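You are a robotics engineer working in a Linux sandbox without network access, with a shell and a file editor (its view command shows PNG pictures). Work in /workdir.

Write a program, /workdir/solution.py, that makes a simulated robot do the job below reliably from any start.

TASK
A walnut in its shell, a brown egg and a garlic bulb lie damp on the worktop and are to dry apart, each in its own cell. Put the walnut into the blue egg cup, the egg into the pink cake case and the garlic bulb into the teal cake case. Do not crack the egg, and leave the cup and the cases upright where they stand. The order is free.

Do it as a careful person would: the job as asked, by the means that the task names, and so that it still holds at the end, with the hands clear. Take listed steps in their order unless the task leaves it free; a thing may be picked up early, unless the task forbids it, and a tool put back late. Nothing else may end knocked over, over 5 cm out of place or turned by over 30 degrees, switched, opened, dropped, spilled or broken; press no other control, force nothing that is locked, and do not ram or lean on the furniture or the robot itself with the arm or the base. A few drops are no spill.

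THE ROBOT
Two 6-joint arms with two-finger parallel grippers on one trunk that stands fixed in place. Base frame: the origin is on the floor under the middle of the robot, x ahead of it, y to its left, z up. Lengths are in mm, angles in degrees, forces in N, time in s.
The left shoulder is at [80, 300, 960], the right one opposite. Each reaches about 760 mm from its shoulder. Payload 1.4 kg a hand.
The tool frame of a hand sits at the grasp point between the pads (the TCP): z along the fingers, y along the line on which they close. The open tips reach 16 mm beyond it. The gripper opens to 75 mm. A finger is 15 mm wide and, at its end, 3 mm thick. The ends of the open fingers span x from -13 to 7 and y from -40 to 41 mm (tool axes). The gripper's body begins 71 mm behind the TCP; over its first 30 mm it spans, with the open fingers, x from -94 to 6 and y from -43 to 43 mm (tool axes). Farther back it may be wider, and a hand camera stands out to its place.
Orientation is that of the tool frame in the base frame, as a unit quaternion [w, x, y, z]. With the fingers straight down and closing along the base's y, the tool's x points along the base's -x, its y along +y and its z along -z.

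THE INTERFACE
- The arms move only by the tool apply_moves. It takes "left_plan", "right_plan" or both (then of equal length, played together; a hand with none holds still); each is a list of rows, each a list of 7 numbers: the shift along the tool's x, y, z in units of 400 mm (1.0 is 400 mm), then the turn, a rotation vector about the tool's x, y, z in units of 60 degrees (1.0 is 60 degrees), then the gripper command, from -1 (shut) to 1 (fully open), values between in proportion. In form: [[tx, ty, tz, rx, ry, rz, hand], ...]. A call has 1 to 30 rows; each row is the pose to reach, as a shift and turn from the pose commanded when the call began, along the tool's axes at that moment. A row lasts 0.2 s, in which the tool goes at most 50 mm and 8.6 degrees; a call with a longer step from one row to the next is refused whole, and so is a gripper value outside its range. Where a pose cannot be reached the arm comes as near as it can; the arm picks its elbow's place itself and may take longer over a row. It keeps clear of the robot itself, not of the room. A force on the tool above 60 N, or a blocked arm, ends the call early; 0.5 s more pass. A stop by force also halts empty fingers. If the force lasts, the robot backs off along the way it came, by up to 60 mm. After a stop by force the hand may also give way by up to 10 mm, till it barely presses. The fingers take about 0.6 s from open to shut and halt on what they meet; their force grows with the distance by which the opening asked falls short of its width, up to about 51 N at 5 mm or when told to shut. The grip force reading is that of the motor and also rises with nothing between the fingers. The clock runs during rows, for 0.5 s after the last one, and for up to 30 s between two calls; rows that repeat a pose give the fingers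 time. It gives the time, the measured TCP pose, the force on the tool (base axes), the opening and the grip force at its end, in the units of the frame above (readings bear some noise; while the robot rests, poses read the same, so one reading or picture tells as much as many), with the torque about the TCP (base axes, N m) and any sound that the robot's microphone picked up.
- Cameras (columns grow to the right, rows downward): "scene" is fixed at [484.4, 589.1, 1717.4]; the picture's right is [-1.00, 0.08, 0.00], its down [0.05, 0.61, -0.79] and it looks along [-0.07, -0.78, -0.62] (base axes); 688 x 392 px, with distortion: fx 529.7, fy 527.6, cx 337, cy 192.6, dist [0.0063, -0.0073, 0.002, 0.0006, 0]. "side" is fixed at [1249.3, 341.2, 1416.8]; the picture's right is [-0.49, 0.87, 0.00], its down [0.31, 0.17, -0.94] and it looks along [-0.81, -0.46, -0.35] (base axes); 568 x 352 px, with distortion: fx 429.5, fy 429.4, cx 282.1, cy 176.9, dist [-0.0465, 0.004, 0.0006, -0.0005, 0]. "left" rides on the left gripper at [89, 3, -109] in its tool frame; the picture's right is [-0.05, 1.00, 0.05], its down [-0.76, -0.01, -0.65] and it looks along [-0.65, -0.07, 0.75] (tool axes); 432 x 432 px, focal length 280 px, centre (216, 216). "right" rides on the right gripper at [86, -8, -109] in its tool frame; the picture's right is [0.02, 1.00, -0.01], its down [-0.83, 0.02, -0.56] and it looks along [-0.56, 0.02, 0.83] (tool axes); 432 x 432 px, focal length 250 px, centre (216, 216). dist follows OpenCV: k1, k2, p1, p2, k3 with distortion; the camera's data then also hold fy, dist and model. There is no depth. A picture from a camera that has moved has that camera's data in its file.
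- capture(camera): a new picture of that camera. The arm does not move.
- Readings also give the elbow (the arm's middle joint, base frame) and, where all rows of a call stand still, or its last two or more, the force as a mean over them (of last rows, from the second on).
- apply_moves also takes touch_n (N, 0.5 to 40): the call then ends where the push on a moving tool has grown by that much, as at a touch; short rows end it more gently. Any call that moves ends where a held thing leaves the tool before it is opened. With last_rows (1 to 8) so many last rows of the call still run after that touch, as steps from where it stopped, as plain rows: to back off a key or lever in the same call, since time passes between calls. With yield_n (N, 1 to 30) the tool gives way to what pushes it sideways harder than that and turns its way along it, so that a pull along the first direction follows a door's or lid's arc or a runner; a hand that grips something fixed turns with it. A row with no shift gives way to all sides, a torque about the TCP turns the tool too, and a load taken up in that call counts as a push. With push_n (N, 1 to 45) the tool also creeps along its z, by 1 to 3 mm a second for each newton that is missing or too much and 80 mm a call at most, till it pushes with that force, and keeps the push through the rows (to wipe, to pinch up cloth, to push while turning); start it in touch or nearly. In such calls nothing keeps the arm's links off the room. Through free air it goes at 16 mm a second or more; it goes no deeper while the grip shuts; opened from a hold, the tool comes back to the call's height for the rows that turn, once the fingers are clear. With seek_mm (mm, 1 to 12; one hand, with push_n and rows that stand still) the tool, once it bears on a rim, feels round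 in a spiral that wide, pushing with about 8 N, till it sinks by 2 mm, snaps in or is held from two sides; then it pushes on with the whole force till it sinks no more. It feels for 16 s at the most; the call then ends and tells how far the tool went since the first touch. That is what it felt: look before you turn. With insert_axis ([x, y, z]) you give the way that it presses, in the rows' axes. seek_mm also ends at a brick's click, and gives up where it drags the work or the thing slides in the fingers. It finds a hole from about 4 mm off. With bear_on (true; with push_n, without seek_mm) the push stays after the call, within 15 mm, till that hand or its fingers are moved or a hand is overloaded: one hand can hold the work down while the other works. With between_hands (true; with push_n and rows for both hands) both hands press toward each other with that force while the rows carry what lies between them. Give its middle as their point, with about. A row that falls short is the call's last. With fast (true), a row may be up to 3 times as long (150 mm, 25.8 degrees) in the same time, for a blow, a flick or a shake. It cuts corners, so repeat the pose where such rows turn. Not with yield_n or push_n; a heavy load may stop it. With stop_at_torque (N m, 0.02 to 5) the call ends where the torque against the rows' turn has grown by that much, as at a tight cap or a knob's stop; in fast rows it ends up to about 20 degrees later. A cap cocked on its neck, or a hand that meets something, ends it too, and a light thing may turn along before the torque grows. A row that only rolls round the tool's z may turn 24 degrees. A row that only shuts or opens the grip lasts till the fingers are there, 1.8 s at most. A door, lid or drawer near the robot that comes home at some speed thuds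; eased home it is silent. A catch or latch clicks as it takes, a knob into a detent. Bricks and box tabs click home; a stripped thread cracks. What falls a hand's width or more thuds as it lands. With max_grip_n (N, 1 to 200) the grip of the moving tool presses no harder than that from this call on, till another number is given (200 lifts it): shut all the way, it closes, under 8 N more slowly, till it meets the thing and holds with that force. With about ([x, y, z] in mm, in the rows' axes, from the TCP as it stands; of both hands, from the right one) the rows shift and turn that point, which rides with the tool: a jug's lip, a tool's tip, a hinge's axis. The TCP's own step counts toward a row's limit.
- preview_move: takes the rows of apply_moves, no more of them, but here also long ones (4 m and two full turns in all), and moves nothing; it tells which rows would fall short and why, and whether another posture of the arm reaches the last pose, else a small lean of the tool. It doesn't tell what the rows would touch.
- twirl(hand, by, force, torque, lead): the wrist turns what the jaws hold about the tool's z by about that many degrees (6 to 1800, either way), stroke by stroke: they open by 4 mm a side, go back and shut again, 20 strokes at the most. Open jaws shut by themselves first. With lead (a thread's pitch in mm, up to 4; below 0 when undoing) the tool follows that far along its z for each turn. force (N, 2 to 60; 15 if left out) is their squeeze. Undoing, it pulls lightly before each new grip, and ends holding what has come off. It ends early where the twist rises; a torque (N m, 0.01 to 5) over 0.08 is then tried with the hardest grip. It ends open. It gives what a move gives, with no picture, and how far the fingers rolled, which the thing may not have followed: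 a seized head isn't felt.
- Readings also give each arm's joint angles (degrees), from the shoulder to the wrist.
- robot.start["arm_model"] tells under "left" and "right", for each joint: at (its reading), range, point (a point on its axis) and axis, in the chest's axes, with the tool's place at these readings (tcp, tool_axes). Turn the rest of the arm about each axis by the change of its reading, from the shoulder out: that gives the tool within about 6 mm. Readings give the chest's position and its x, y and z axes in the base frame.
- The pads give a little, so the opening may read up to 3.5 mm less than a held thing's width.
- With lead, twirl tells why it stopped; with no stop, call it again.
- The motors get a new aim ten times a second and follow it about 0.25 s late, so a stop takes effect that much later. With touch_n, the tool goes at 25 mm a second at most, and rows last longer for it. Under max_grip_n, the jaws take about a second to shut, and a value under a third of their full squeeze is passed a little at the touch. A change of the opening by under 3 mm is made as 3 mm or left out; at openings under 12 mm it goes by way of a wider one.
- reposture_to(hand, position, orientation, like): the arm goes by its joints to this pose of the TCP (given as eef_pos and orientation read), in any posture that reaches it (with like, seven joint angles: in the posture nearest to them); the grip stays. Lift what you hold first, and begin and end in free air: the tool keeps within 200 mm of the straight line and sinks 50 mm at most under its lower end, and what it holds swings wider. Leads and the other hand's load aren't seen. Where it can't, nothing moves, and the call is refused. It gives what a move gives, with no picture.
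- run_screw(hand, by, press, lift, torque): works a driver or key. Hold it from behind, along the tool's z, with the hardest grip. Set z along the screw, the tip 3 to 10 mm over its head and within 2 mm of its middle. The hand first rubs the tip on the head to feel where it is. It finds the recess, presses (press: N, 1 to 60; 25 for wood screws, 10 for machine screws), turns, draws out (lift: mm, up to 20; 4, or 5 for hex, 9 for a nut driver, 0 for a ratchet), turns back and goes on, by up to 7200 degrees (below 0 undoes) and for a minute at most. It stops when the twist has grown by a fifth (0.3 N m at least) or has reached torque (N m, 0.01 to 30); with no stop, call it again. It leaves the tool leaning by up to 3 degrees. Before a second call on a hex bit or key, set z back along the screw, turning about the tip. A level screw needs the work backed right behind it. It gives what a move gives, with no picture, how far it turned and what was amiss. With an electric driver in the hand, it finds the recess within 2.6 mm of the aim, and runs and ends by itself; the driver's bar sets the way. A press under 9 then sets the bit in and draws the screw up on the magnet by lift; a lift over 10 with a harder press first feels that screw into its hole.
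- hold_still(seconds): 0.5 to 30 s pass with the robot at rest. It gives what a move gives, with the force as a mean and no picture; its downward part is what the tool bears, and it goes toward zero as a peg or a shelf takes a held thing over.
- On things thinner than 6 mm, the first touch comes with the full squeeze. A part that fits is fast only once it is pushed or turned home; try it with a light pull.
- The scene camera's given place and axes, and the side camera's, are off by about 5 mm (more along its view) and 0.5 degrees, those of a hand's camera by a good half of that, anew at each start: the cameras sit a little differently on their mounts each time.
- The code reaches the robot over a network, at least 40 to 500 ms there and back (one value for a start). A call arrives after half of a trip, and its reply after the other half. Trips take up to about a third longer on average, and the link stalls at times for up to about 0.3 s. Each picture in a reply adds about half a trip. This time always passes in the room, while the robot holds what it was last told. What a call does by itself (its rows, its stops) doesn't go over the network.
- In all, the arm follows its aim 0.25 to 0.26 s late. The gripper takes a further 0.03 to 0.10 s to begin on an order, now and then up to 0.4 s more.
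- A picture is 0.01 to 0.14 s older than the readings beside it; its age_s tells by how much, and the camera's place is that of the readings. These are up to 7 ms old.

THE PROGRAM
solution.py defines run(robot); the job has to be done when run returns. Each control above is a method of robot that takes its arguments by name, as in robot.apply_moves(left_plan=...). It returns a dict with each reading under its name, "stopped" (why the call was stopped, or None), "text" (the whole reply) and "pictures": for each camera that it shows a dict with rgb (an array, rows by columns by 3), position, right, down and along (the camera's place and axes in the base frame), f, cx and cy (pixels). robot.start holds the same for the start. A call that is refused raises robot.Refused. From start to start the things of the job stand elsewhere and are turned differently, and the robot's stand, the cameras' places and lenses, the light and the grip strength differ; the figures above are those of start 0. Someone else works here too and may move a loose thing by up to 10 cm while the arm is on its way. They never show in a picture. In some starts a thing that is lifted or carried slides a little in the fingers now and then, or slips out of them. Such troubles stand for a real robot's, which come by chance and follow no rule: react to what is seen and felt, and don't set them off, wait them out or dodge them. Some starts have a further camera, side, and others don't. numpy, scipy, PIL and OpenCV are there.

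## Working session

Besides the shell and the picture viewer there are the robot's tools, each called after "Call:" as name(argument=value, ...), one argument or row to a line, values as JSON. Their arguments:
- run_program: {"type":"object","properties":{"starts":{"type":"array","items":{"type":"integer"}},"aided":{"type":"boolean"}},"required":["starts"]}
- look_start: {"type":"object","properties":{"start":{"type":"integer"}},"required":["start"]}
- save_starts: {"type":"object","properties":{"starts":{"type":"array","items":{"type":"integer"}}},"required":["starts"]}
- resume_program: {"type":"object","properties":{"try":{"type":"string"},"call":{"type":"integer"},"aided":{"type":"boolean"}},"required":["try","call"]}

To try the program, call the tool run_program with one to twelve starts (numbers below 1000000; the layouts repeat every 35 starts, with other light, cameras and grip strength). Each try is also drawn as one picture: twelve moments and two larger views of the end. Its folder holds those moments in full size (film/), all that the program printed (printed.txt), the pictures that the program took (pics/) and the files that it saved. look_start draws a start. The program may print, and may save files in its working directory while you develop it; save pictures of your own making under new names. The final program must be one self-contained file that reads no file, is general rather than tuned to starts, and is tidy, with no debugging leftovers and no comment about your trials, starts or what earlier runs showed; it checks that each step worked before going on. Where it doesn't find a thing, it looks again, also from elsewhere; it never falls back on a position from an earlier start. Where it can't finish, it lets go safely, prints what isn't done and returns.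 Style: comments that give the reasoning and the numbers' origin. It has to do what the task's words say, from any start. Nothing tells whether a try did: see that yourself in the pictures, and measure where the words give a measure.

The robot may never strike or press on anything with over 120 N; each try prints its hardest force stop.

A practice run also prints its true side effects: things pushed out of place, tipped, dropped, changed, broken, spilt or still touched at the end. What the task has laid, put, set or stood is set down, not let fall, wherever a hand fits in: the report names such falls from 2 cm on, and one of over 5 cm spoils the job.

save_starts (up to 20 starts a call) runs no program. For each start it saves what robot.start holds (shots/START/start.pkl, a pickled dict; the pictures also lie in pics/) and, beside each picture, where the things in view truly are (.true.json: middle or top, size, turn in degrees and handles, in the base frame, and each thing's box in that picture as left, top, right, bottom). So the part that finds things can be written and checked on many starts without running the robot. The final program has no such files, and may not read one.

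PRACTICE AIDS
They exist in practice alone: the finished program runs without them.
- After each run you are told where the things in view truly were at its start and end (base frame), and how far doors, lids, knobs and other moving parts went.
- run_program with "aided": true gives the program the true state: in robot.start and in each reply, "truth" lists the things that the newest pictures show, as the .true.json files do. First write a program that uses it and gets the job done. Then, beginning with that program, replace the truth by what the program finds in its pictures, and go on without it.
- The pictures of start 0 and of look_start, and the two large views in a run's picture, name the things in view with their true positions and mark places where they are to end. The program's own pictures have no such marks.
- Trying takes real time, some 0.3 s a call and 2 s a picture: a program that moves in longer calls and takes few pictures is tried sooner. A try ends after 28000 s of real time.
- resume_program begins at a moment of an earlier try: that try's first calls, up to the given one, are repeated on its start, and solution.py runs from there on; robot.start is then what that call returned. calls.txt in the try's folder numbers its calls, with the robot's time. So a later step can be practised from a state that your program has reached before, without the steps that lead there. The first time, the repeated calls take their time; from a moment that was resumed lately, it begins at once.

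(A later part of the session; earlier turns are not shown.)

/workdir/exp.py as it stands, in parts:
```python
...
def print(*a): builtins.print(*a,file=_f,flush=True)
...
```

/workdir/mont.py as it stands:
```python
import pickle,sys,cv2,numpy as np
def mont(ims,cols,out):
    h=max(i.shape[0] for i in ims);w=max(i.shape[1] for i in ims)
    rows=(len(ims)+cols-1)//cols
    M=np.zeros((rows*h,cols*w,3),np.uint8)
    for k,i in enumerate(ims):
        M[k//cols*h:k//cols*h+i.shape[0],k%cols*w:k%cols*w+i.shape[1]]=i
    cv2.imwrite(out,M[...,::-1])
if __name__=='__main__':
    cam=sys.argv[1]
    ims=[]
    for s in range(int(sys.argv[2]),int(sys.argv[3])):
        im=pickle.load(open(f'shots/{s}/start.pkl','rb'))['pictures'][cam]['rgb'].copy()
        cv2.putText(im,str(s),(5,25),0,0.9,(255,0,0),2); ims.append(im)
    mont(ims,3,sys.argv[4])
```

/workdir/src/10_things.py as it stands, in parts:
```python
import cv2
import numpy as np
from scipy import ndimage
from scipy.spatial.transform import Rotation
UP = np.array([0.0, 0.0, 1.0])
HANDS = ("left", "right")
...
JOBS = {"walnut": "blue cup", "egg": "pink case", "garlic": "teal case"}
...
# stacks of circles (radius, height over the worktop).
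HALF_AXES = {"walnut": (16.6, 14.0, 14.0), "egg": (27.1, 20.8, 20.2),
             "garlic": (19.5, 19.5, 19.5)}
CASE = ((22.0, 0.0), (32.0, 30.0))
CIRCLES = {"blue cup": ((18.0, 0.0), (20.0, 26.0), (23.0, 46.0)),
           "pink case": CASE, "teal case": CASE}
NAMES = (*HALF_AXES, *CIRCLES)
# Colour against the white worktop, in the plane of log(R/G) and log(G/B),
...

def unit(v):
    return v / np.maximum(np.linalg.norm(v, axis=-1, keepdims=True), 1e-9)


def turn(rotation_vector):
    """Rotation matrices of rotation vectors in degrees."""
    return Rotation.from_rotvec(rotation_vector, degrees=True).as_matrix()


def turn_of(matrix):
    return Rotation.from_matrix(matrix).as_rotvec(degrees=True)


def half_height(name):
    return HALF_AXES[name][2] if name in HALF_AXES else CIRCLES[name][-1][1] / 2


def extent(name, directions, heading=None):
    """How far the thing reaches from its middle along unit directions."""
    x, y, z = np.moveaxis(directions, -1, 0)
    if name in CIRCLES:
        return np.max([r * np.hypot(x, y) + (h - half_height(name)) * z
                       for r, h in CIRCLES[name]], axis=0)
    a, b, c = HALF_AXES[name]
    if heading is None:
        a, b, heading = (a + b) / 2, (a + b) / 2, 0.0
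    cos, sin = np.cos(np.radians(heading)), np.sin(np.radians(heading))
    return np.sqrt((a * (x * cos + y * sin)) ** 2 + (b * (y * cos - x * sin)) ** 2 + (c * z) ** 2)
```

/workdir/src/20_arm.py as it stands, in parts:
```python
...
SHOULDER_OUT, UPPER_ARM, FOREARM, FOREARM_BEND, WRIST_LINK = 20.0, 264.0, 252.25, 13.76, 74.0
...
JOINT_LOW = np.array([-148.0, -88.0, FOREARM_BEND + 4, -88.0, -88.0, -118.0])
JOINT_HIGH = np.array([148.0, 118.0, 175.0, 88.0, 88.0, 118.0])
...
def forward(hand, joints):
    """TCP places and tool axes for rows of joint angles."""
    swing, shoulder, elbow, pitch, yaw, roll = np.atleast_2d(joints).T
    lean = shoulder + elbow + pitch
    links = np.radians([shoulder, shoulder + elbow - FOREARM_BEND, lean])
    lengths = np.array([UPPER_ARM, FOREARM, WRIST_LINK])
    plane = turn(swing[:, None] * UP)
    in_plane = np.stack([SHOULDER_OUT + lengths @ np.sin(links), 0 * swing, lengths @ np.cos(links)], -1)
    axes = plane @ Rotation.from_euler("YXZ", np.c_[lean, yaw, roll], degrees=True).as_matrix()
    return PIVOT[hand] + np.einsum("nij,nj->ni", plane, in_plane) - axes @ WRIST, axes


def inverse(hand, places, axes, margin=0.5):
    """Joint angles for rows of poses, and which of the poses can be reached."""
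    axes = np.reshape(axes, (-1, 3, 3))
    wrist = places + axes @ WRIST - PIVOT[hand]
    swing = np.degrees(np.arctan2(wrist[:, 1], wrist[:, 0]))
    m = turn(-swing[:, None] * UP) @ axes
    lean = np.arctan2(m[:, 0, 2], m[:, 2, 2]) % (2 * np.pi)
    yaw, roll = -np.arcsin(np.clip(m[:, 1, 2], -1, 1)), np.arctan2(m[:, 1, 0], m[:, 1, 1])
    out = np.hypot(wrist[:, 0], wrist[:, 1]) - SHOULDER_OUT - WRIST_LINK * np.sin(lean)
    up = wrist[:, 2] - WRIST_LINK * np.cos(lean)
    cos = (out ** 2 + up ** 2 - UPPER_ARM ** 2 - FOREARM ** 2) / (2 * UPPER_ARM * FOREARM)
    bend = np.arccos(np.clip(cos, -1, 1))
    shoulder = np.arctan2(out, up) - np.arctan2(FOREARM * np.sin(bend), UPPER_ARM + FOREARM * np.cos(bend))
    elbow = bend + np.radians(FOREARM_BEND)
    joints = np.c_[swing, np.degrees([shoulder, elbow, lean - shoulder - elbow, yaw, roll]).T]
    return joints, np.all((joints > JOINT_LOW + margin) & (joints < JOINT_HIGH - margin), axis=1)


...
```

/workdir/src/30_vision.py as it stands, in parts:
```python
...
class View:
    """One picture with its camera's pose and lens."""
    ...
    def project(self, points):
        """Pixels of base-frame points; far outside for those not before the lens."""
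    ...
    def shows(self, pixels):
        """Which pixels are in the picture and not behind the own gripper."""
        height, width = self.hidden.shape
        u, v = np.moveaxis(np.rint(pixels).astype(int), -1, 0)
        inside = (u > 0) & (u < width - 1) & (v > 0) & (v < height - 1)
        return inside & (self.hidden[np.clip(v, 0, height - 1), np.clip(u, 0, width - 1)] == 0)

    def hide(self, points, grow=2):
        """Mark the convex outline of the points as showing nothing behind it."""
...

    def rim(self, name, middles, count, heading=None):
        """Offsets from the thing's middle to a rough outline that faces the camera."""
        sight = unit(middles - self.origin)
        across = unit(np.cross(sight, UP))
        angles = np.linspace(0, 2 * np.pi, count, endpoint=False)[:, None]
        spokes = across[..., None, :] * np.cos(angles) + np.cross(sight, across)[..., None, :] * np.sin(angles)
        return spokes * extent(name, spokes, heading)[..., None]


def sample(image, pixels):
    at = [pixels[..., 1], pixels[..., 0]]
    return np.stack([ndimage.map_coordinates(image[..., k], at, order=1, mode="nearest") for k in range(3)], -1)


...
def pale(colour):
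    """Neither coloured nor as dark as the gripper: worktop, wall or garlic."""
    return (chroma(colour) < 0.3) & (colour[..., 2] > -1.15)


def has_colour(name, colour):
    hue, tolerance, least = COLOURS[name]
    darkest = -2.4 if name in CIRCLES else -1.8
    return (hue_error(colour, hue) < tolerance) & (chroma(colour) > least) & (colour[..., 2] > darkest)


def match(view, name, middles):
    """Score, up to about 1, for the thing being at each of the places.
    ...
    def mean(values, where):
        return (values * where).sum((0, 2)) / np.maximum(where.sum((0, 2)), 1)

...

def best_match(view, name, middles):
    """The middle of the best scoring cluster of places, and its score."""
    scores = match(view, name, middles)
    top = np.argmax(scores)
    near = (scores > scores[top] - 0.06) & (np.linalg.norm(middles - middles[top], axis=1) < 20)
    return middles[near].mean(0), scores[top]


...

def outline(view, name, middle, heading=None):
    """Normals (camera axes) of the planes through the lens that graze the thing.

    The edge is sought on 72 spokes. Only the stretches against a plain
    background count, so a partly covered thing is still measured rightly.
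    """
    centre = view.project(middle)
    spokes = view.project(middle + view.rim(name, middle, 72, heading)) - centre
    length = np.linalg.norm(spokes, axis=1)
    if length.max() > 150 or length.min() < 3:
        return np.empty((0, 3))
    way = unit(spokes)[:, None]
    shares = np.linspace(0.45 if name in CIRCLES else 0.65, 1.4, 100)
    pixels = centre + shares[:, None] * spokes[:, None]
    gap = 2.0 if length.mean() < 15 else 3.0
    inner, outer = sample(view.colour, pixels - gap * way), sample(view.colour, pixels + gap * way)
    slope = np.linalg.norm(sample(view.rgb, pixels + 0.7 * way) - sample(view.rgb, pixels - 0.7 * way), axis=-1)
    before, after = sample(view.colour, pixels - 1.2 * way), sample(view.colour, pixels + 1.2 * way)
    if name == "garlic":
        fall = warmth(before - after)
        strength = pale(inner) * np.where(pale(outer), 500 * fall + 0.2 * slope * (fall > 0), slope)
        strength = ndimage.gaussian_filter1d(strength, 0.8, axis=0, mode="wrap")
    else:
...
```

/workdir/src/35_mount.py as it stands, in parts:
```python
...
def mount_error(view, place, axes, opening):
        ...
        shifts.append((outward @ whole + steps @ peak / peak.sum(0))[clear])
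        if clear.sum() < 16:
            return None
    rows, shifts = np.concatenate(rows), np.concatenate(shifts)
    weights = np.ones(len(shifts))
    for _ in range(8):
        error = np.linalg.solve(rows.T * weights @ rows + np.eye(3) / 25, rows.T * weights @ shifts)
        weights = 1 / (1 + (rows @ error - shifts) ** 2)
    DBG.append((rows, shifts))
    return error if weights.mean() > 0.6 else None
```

View /workdir/v/a.png

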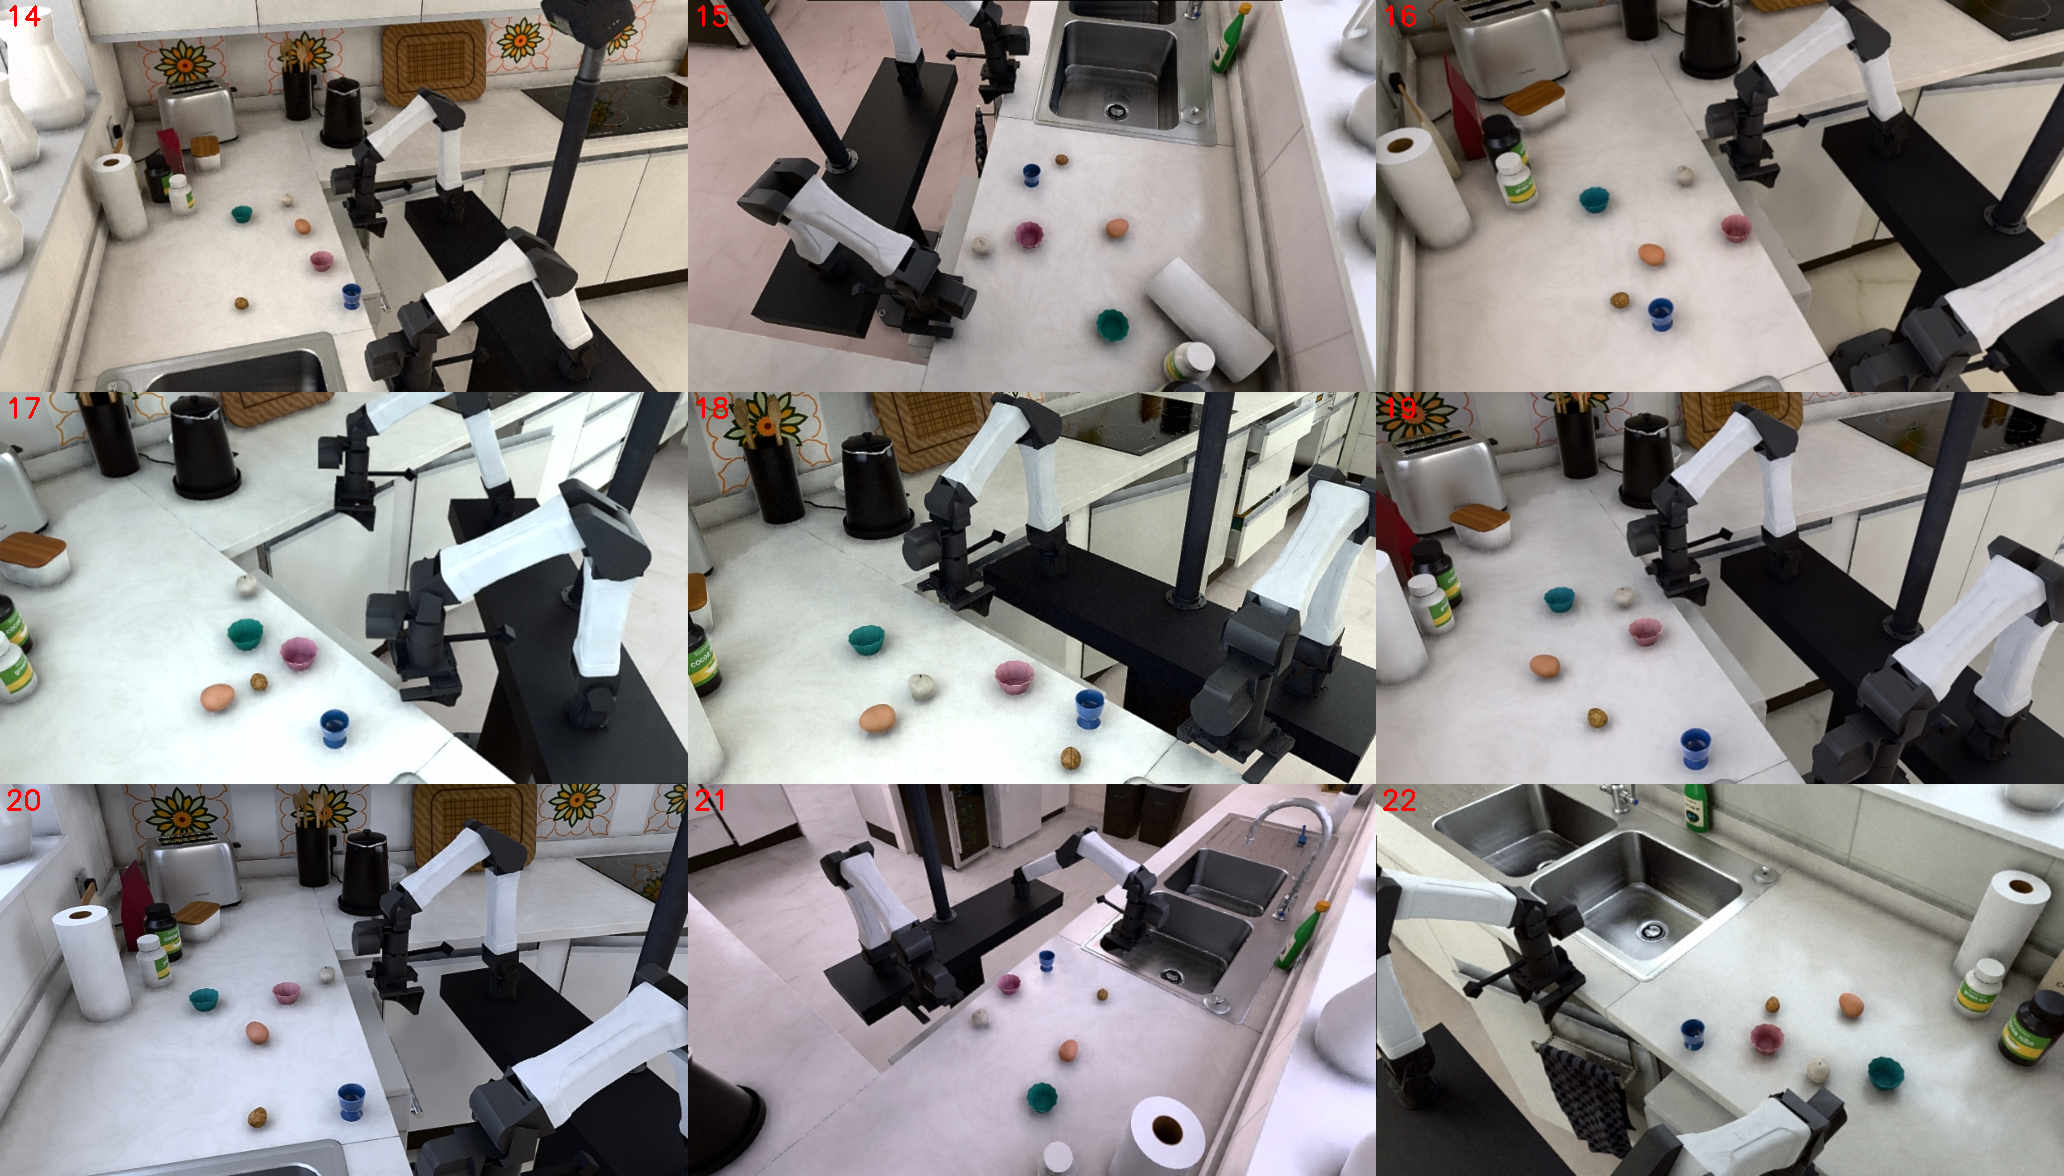

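```bash
cd /workdir && mkdir -p old && cp -r src old/src1 && python - <<'E'
import re
p='src/10_things.py';s=open(p).read()
s=s.replace('import cv2\n','import copy\n\nimport cv2\n').replace('from scipy import ndimage','from scipy import linalg, ndimage')
s=s.replace('''{"walnut": (16.6, 14.0, 14.0), "egg": (27.1, 20.8, 20.2),
             "garlic": (19.5, 19.5, 19.5)}
CASE = ((22.0, 0.0), (32.0, 30.0))
CIRCLES = {"blue cup": ((18.0, 0.0), (20.0, 26.0), (23.0, 46.0)),
           "pink case": CASE, "teal case": CASE}
NAMES = (*HALF_AXES, *CIRCLES)''','''{"egg": (27.0, 20.8, 20.0), "walnut": (17.0, 14.3, 14.1),
             "garlic": (21.2, 21.2, 20.3)}
CASE = ((21.6, 0.5), (31.7, 28.5))
CIRCLES = {"pink case": CASE, "teal case": CASE,
           "blue cup": ((18.6, 0.5), (20.9, 24.0), (22.1, 46.3))}
NAMES = (*CIRCLES, *HALF_AXES)  # the least mistakable first''')
s=s[:s.index('def extent')]+'''def extent(name, directions, oval=(0.0, 0.0)):
    """How far the thing reaches from its middle along unit directions.

    oval is the cosine and sine of twice the long axis's heading. In this form
    the heading enters linearly, and (0, 0) stands for a heading not yet known.
    """
    x, y, z = np.moveaxis(directions, -1, 0)
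    if name in CIRCLES:
        return np.max([r * np.hypot(x, y) + (h - half_height(name)) * z
                       for r, h in CIRCLES[name]], axis=0)
    a, b, c = np.square(HALF_AXES[name])
    lengthwise = oval[0] * (x * x - y * y) + oval[1] * 2 * x * y
    return np.sqrt(np.abs((a + b) / 2 * (x * x + y * y) + (a - b) / 2 * lengthwise + c * z * z))


'''
s=s.replace('''def unit(v):
    return v / np.maximum(np.linalg.norm(v, axis=-1, keepdims=True), 1e-9)
''','''def length(v):
    return np.linalg.norm(v, axis=-1)


def unit(v):
    return v / np.maximum(length(v), 1e-9)[..., None]


def disc(radius, step):
    """A grid of level offsets that fills a circle."""
    steps = step * np.arange(-(radius // step), radius // step + 1)
    grid = np.stack(np.meshgrid(steps, steps, [0.0]), -1).reshape(-1, 3)
    return grid[length(grid) <= radius]
''')
open(p,'w').write(s)

p='src/20_arm.py';s=open(p).read()
s=s.replace('''def inverse(hand, places, axes, margin=0.5):
    """Joint angles for rows of poses, and which of the poses can be reached."""''','''def inverse(hand, places, axes):
    """Joint angles for rows of poses, and by how many mm the arm is too short."""''')
s=s.replace('''    return joints, np.all((joints > JOINT_LOW + margin) & (joints < JOINT_HIGH - margin), axis=1)''','''    return joints, np.maximum(np.hypot(out, up) - UPPER_ARM - FOREARM, 0)''')
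open(p,'w').write(s)

p='src/30_vision.py';s=open(p).read()
s=s.replace('count, heading=None)','count, oval=(0.0, 0.0))').replace('extent(name, spokes, heading)','extent(name, spokes, oval)')
s=s.replace('def outline(view, name, middle, heading=None)','def outline(view, name, middle, oval)').replace('72, heading)','72, oval)')
s=s.replace('''    length = np.linalg.norm(spokes, axis=1)
    if length.max() > 150 or length.min() < 3:''','''    if length(spokes).max() > 150 or length(spokes).min() < 3:''').replace('if length.mean() < 15','if length(spokes).mean() < 15')
a=s.index('def best_match');b=s.index('def outline')
s=s[:a]+'''def search(view, name, middles, handicap=0.0):
    """The middle of the best scoring cluster among these places, and its score."""
    pixels = view.project(middles)
    colour = sample(view.colour, pixels)
    likely = view.shows(pixels) & (pale(colour) if name == "garlic" else has_colour(name, colour))
    if not likely.any():
        return None, 0.0
    scores = match(view, name, middles[likely]) - np.broadcast_to(handicap, len(middles))[likely]
    middles, top = middles[likely], np.argmax(scores)
    near = (scores > scores[top] - 0.06) & (length(middles - middles[top]) < 20)
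    return middles[near].mean(0), scores[top]


def search_across(view, name, middle, reach):
    """Search across the line of sight, up to reach mm from where the thing is expected."""
    sight = unit(middle - view.origin)
    across = unit(np.cross(sight, UP))
    return search(view, name, middle + disc(reach, 2.0) @ [across, np.cross(sight, across), sight])


'''+s[b:]
open(p,'w').write(s)
p='src/35_mount.py';s=open(p).read().replace('    DBG.append((rows, shifts))\n','');open(p,'w').write(s.rstrip('\n')+'\n\n\n')
E
cat > src/40_map.py <<'E'
# ------------------------------------------------------------------- the map

# Spreads of what is unknown. A fixed camera is off by 5 mm and 0.5 degrees.
# The 2 to 6 degrees by which a hand is off are put down to its joints: a part
# that stays, a part that drifts over 40 degrees of posture, and some play.
FIXED_SPREAD = np.array([6.0, 6.0, 6.0, 0.7, 0.7, 0.7])
JOINT_SPREAD = np.array([1.0, 1.5, 1.5, 3.0, 2.0, 2.0])
JOINT_DRIFT, DRIFT_SPAN, JOINT_PLAY = 0.6, 40.0, 0.12
# The search for the worktop begins 50 mm under the shoulders.
TABLE_GUESS, TABLE_SPREAD, SCALE_SPREAD = 910.0, 15.0, 0.025
# A thing counts as moved where that lowers the fit's sum of squares this much.
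MOVE_EVIDENCE = 40.0


class Map:
    """The things' places and the cameras' errors, fitted together to all outlines.

    A shot is a camera pose as read: six joint angles for a hand camera, place
    and rotation vector for a fixed one. A stay is a thing from one move of it
    to the next, so pictures from before a move still tell the cameras' errors.
    """

    def __init__(self):
        self.mounts = {}
        self.cameras, self.shots = [], np.empty((0, 6))
        self.kinds, self.stays, self.outlines = [], {}, {}
        self.fit = {"table": np.zeros((1, 1)), "scale": np.zeros((len(NAMES), 1)),
                    "stay": np.empty((0, 4)), "error": np.empty((0, 6))}
        self.placed, self.refuted = set(), []

    @property
    def table(self):
        return TABLE_GUESS + self.fit["table"][0, 0]

    def scale(self, name):
        return 1 + self.fit["scale"][NAMES.index(name), 0]

    def foot(self, name):
        return np.append(self.fit["stay"][self.stays[name], :2], self.table)

    def middle(self, name):
        return self.foot(name) + self.scale(name) * half_height(name) * UP

    def oval(self, name):
        oval = self.fit["stay"][self.stays[name], 2:] if name in self.stays else np.zeros(2)
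        return oval / max(1.0, length(oval))

    def filled(self, cell):
        return any(JOBS[thing] == cell for thing in self.placed)

    def begin_stay(self, name, place):
        self.stays[name] = len(self.kinds)
        self.kinds.append(NAMES.index(name))
        self.fit["stay"] = np.vstack([self.fit["stay"], [*place[:2], 0, 0]])

    def camera_poses(self, camera, shots):
        if camera not in HANDS:
            return shots[:, :3], turn(shots[:, 3:])
        places, axes = forward(camera, shots)
        return places + axes @ self.mounts[camera][0], axes @ self.mounts[camera][1]

    def likeness(self, camera, shots):
        """Covariances, 6 x given x stored, of these shots' errors with the stored ones'."""
        same = np.array([other == camera for other in self.cameras])
        if camera not in HANDS:
            return FIXED_SPREAD[:, None, None] ** 2 * np.tile(same, (len(shots), 1))
        near = np.exp(-0.5 * (length(shots[:, None] - self.shots) / DRIFT_SPAN) ** 2)
        return (JOINT_SPREAD[:, None, None] ** 2 + JOINT_DRIFT ** 2 * near) * same

    def error_stiffness(self):
        rows = [self.likeness(camera, shot[None]) for camera, shot in zip(self.cameras, self.shots)]
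        return np.linalg.inv(np.concatenate(rows, axis=1) + JOINT_PLAY ** 2 * np.eye(len(rows)))

    def error(self, camera, shots):
        """True minus read, as expected from the shots so far."""
        if camera not in self.cameras:
            return np.zeros_like(shots)
        pull = np.einsum("jmn,nj->jm", self.error_stiffness(), self.fit["error"])
        return np.einsum("jkm,jm->kj", self.likeness(camera, np.atleast_2d(shots)), pull).reshape(shots.shape)

    def misfit(self, fit, shot, stay, normals):
        """By how many standard deviations each grazing plane misses its thing."""
        origins, axes = np.zeros((len(self.shots), 3)), np.zeros((len(self.shots), 3, 3))
        for camera in set(self.cameras):
            own = np.array(self.cameras) == camera
            origins[own], axes[own] = self.camera_poses(camera, (self.shots + fit["error"])[own])
        normals = np.einsum("nij,nj->ni", axes[shot], normals)
        kind, (x, y, *oval) = np.array(self.kinds)[stay], fit["stay"][stay].T
        feet = np.c_[x, y, np.full(len(x), TABLE_GUESS + fit["table"][0, 0])] - origins[shot]
        reach = np.choose(kind, [extent(n, normals, oval) + half_height(n) * normals[:, 2] for n in NAMES])
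        # An edge is good to about a pixel; the garlic is lumpy besides.
        spread = np.hypot(np.where(kind == NAMES.index("garlic"), 1.8, 0.5), 0.003 * length(feet))
        return ((normals * feet).sum(1) + (1 + fit["scale"][kind, 0]) * reach) / spread

    def solve(self):
        """Gauss-Newton with an ever narrower Cauchy loss; gives the remaining cost."""
        shot, stay = np.repeat(list(self.outlines), [len(n) for n in self.outlines.values()], axis=0).T
        data = shot, stay, np.concatenate(list(self.outlines.values()))
        owners = {"table": 0 * shot, "scale": np.array(self.kinds)[stay], "stay": stay, "error": shot}
        errors = np.einsum("jmn,jk->mjnk", self.error_stiffness(), np.eye(6)).reshape(self.shots.size, -1)
        prior = linalg.block_diag(TABLE_SPREAD ** -2, np.eye(len(NAMES)) / SCALE_SPREAD ** 2,
                                  np.diag([0, 0, 2.0, 2.0] * len(self.kinds)), errors)
        values = np.concatenate([part.ravel() for part in self.fit.values()])
        for width in (30.0, 8.0, 3.0, 1.0, 1.0, 1.0):
            misses, blocks = self.misfit(self.fit, *data), []
            for key, part in self.fit.items():
                block = np.zeros((len(misses), *part.shape))
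                for column, nudge in enumerate(1e-4 * np.eye(part.shape[1])):
                    nudged = self.misfit({**self.fit, key: part + nudge}, *data)
                    block[np.arange(len(misses)), owners[key], column] = (nudged - misses) / 1e-4
                blocks.append(block.reshape(len(misses), -1))
            slopes = np.hstack(blocks)
            weighted = slopes.T / (1 + (misses / width) ** 2)
            values -= np.linalg.solve(weighted @ slopes + prior + 1e-4 * np.eye(len(values)),
                                      weighted @ misses + prior @ values)
            parts = np.split(values.copy(), np.cumsum([part.size for part in self.fit.values()]))
            self.fit = {key: new.reshape(old.shape) for (key, old), new in zip(self.fit.items(), parts)}
        return np.log1p(self.misfit(self.fit, *data) ** 2).sum() + values @ prior @ values

    def find(self, view, name):
        """Where the picture shows the thing on the worktop, or None."""
        if name in self.stays:
            centre = self.middle(name)
            if not view.shows(view.project(centre + 0.5 * view.rim(name, centre, 8))).all():
                return None
            radius = 130  # as far as it may be moved, and the map's error
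        else:
            # The things lie together, within the arms' reach.
            feet = [self.foot(other) for other in self.stays] or [[400.0, 0.0, self.table]]
            centre, radius = np.mean(feet, axis=0) + half_height(name) * UP, 520 if self.stays else 1000
        spots = centre + disc(radius, 5.0)
        taken = [self.middle(other) for other in self.stays if other != name]
        for place in taken + [place for other, place in self.refuted if other == name]:
            spots = spots[length((spots - place)[:, :2]) > 36]
        middle, score = search(view, name, spots, 0.15 * (length(spots - centre) / radius) ** 2)
        return search_across(view, name, middle, 8)[0] if score > 0.6 else None

    def take_in(self, view, shot, names):
        """Seek these things in the picture and refit; gives the names of those seen."""
        error = self.error(view.camera, shot)
        (view.origin,), (view.axes,) = self.camera_poses(view.camera, (shot + error)[None])
        known = sorted(self.stays, key=lambda name: length(self.middle(name) - view.origin))
        seen = {}
        for name in known + [name for name in names if name not in self.stays]:
            middle = self.find(view, name) if name in names and not self.filled(name) else None
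            if middle is not None:
                normals = outline(view, name, middle, self.oval(name))
                if len(normals) >= 9:
                    seen[name] = middle, normals
                    if name not in self.stays:
                        self.begin_stay(name, middle)
            if name in self.stays:
                middle = self.middle(name) if middle is None else middle
                view.hide(middle + view.rim(name, middle, 16, self.oval(name)), 1)
        if not seen:
            return set()
        if view.camera in HANDS or view.camera not in self.cameras:
            self.cameras.append(view.camera)
            self.shots = np.vstack([self.shots, shot])
            self.fit["error"] = np.vstack([self.fit["error"], error])
        index = max(k for k, camera in enumerate(self.cameras) if camera == view.camera)

        def suppose(moved):
            trial = copy.deepcopy(self)
            for name, (middle, normals) in seen.items():
                if name in moved:
                    trial.begin_stay(name, middle)
                trial.outlines[index, trial.stays[name]] = normals
            return trial.solve() + MOVE_EVIDENCE * len(moved), moved, trial

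        best = suppose([])
        surprise = {name: length(seen[name][0] - self.middle(name)) for name in seen}
        for name in sorted(seen, key=surprise.get, reverse=True):
            if surprise[name] > 4:
                best = min(best, suppose(best[1] + [name]), key=lambda guess: guess[0])
        self.__dict__.update(best[2].__dict__)
        return set(seen)


E
cat > lib.py <<'E'
import glob,os,pickle,json,time,sys
exec(''.join(open(f).read() for f in sorted(glob.glob('/workdir/src/*.py'))))
from kin import quat
from mont import mont
np.set_printoptions(precision=1,suppress=True,linewidth=200)
ORD=['walnut','blue cup','egg','pink case','garlic','teal case']
def fixed(m,cam,pic):
    v=View(cam,pic);return m.take_in(v,np.r_[v.origin,turn_of(v.axes)],NAMES)
E
cat > t_scene.py <<'E'
from lib import *
t0=time.time()
for s in sorted(int(os.path.basename(p)) for p in glob.glob('shots/*')):
    d=pickle.load(open(f'shots/{s}/start.pkl','rb'));T=json.load(open(f'shots/{s}/pics/000_scene.true.json'))['things'][:6]
    m=Map();o=[]
    for cam in ('scene','side'):
        if cam in d['pictures']:
            seen=fixed(m,cam,d['pictures'][cam])
            o+=[len(seen),len(m.kinds),[int(length((m.middle(n)-t['centre'])[:2])) if n in m.stays else None for n,t in zip(ORD,T)],round(m.table-T[0]['foot_top_z'][0])]
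    print(s,*o)
print(time.time()-t0)
E
OMP_NUM_THREADS=1 python t_scene.py
```

```text
0 6 6 [4, 7, 9, 10, 10, 12] 2 6 6 [1, 4, 4, 4, 4, 4] -3
1 6 6 [10, 10, 8, 12, 13, 16] -13 5 6 [19, 18, 18, 20, 23, 27] -14
2 6 6 [25, 24, 29, 31, 33, 37] -5 5 6 [9, 9, 9, 11, 11, 11] -5
3 6 6 [6, 7, 10, 7, 3, 10] -12 6 6 [6, 5, 7, 5, 7, 8] -11
4 6 6 [5, 4, 3, 3, 4, 3] -4 6 6 [2, 0, 1, 1, 2, 3] -6
5 6 6 [40, 36, 37, 34, 26, 34] -22 6 6 [4, 2, 3, 3, 2, 5] -11
6 6 6 [14, 16, 17, 19, 20, 26] -7 6 6 [14, 15, 17, 20, 21, 29] -12
7 6 6 [19, 18, 18, 18, 16, 21] -9 6 6 [6, 7, 7, 7, 8, 8] -4
8 6 6 [12, 12, 14, 12, 17, 13] 3 2 6 [9, 9, 11, 8, 13, 9] 0
9 6 6 [6, 5, 8, 5, 7, 8] 2 6 6 [1, 3, 2, 5, 6, 7] 0
10 6 6 [17, 15, 14, 15, 12, 12] -10 5 6 [5, 4, 4, 4, 5, 1] -7
11 5 5 [16, 16, 12, 12, None, 10] 6 4 5 [0, 3, 2, 3, None, 4] -5
12 6 6 [5, 6, 6, 6, 6, 9] 0 6 6 [7, 10, 9, 11, 11, 15] -6
13 6 6 [5, 5, 7, 9, 7, 10] -9 5 6 [5, 5, 6, 7, 5, 8] -6
14 6 6 [14, 13, 14, 14, 15, 20] -13 6 6 [7, 8, 9, 9, 9, 14] -7
15 6 6 [14, 14, 11, 11, 11, 6] -17 6 6 [4, 4, 2, 4, 4, 1] -11
16 6 6 [22, 21, 25, 27, 31, 33] -12 5 6 [20, 19, 22, 23, 27, 31] -10
17 6 6 [7, 7, 5, 5, 4, 4] -5 6 6 [6, 5, 5, 5, 3, 4] -3
18 6 6 [12, 12, 14, 12, 17, 16] 0 6 6 [16, 15, 18, 17, 21, 22] -6
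19 6 6 [1, 5, 1, 4, 3, 2] 2 6 6 [3, 6, 4, 6, 6, 7] -3
20 6 6 [3, 5, 4, 8, 9, 8] -6 6 6 [7, 9, 9, 14, 15, 15] -7
21 6 6 [17, 18, 14, 18, 19, 16] -1 6 6 [11, 10, 9, 11, 13, 11] -1
22 6 6 [13, 13, 13, 13, 12, 12] -11 5 6 [3, 3, 3, 4, 3, 4] -6
23 6 6 [16, 16, 16, 14, 10, 13] -17 6 6 [4, 5, 3, 5, 4, 5] -4
24 6 6 [13, 14, 13, 16, 18, 21] -8 6 6 [6, 6, 6, 4, 5, 3] -5
25 6 6 [8, 9, 7, 7, 5, 3] 6 6 6 [2, 2, 4, 3, 5, 3] 1
26 6 6 [7, 6, 6, 5, 5, 3] -5 6 6 [1, 2, 3, 3, 2, 4] -6
27 6 6 [16, 14, 18, 16, 16, 19] -6 6 6 [30, 25, 34, 31, 33, 37] -8
28 6 6 [14, 18, 13, 16, 15, 13] -10 6 6 [3, 5, 3, 5, 6, 5] -9
29 6 6 [8, 7, 8, 7, 7, 6] 1 6 6 [4, 5, 6, 4, 4, 4] -1
30 6 6 [22, 24, 19, 23, 16, 14] -14 6 6 [6, 6, 5, 9, 5, 5] -11
31 6 6 [12, 9, 10, 8, 9, 12] -11 6 6 [8, 5, 7, 7, 11, 12] -10
32 6 6 [6, 7, 8, 8, 8, 10] -10 5 6 [8, 9, 11, 11, 10, 15] -9
33 6 6 [14, 18, 12, 20, 10, 7] -20 5 6 [9, 9, 11, 12, 14, 10] -11
34 6 6 [19, 19, 26, 24, 29, 28] -11 6 6 [11, 9, 17, 13, 17, 17] -12
35 6 6 [13, 14, 13, 13, 12, 12] 0 6 6 [7, 7, 8, 8, 9, 9] -5
36 6 6 [26, 25, 25, 29, 32, 39] -12 6 6 [33, 31, 32, 37, 40, 50] -12
37 6 6 [11, 14, 10, 10, 6, 7] -7 6 6 [1, 4, 2, 5, 3, 2] -8
38 6 6 [13, 16, 17, 13, 10, 15] -5 6 6 [1, 2, 2, 1, 1, 1] -4
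39 6 6 [17, 16, 12, 13, 10, 10] 5 6 6 [7, 5, 3, 4, 3, 4] -4
20.67517590522766
```

```bash
cd /workdir && cat > t1.py <<'E'
from lib import *
s=11
d=pickle.load(open(f'shots/{s}/start.pkl','rb'));T=json.load(open(f'shots/{s}/pics/000_scene.true.json'))['things'][:6]
ims=[]
m=Map()
for cam in('scene','side'):
    fixed(m,cam,d['pictures'][cam])
    v=View(cam,d['pictures'][cam]);c=np.array(T[4]['centre'],float)
    mid,sc=search_across(v,'garlic',c,30);print(mid,sc,len(outline(v,'garlic',mid,(0,0))),m.find(v,'garlic'))
    ims.append(d['pictures'][cam]['rgb'])
mont(ims,2,'v/a.png')
E
python t1.py
```

```text
[ 420.5 -325.8  932.2] 0.6624572277069092 14 [486.9 312.3 933.1]
[ 417.4 -308.1  926.9] 0.8789939880371094 6 [ 401.7 -325.   920.4]
```

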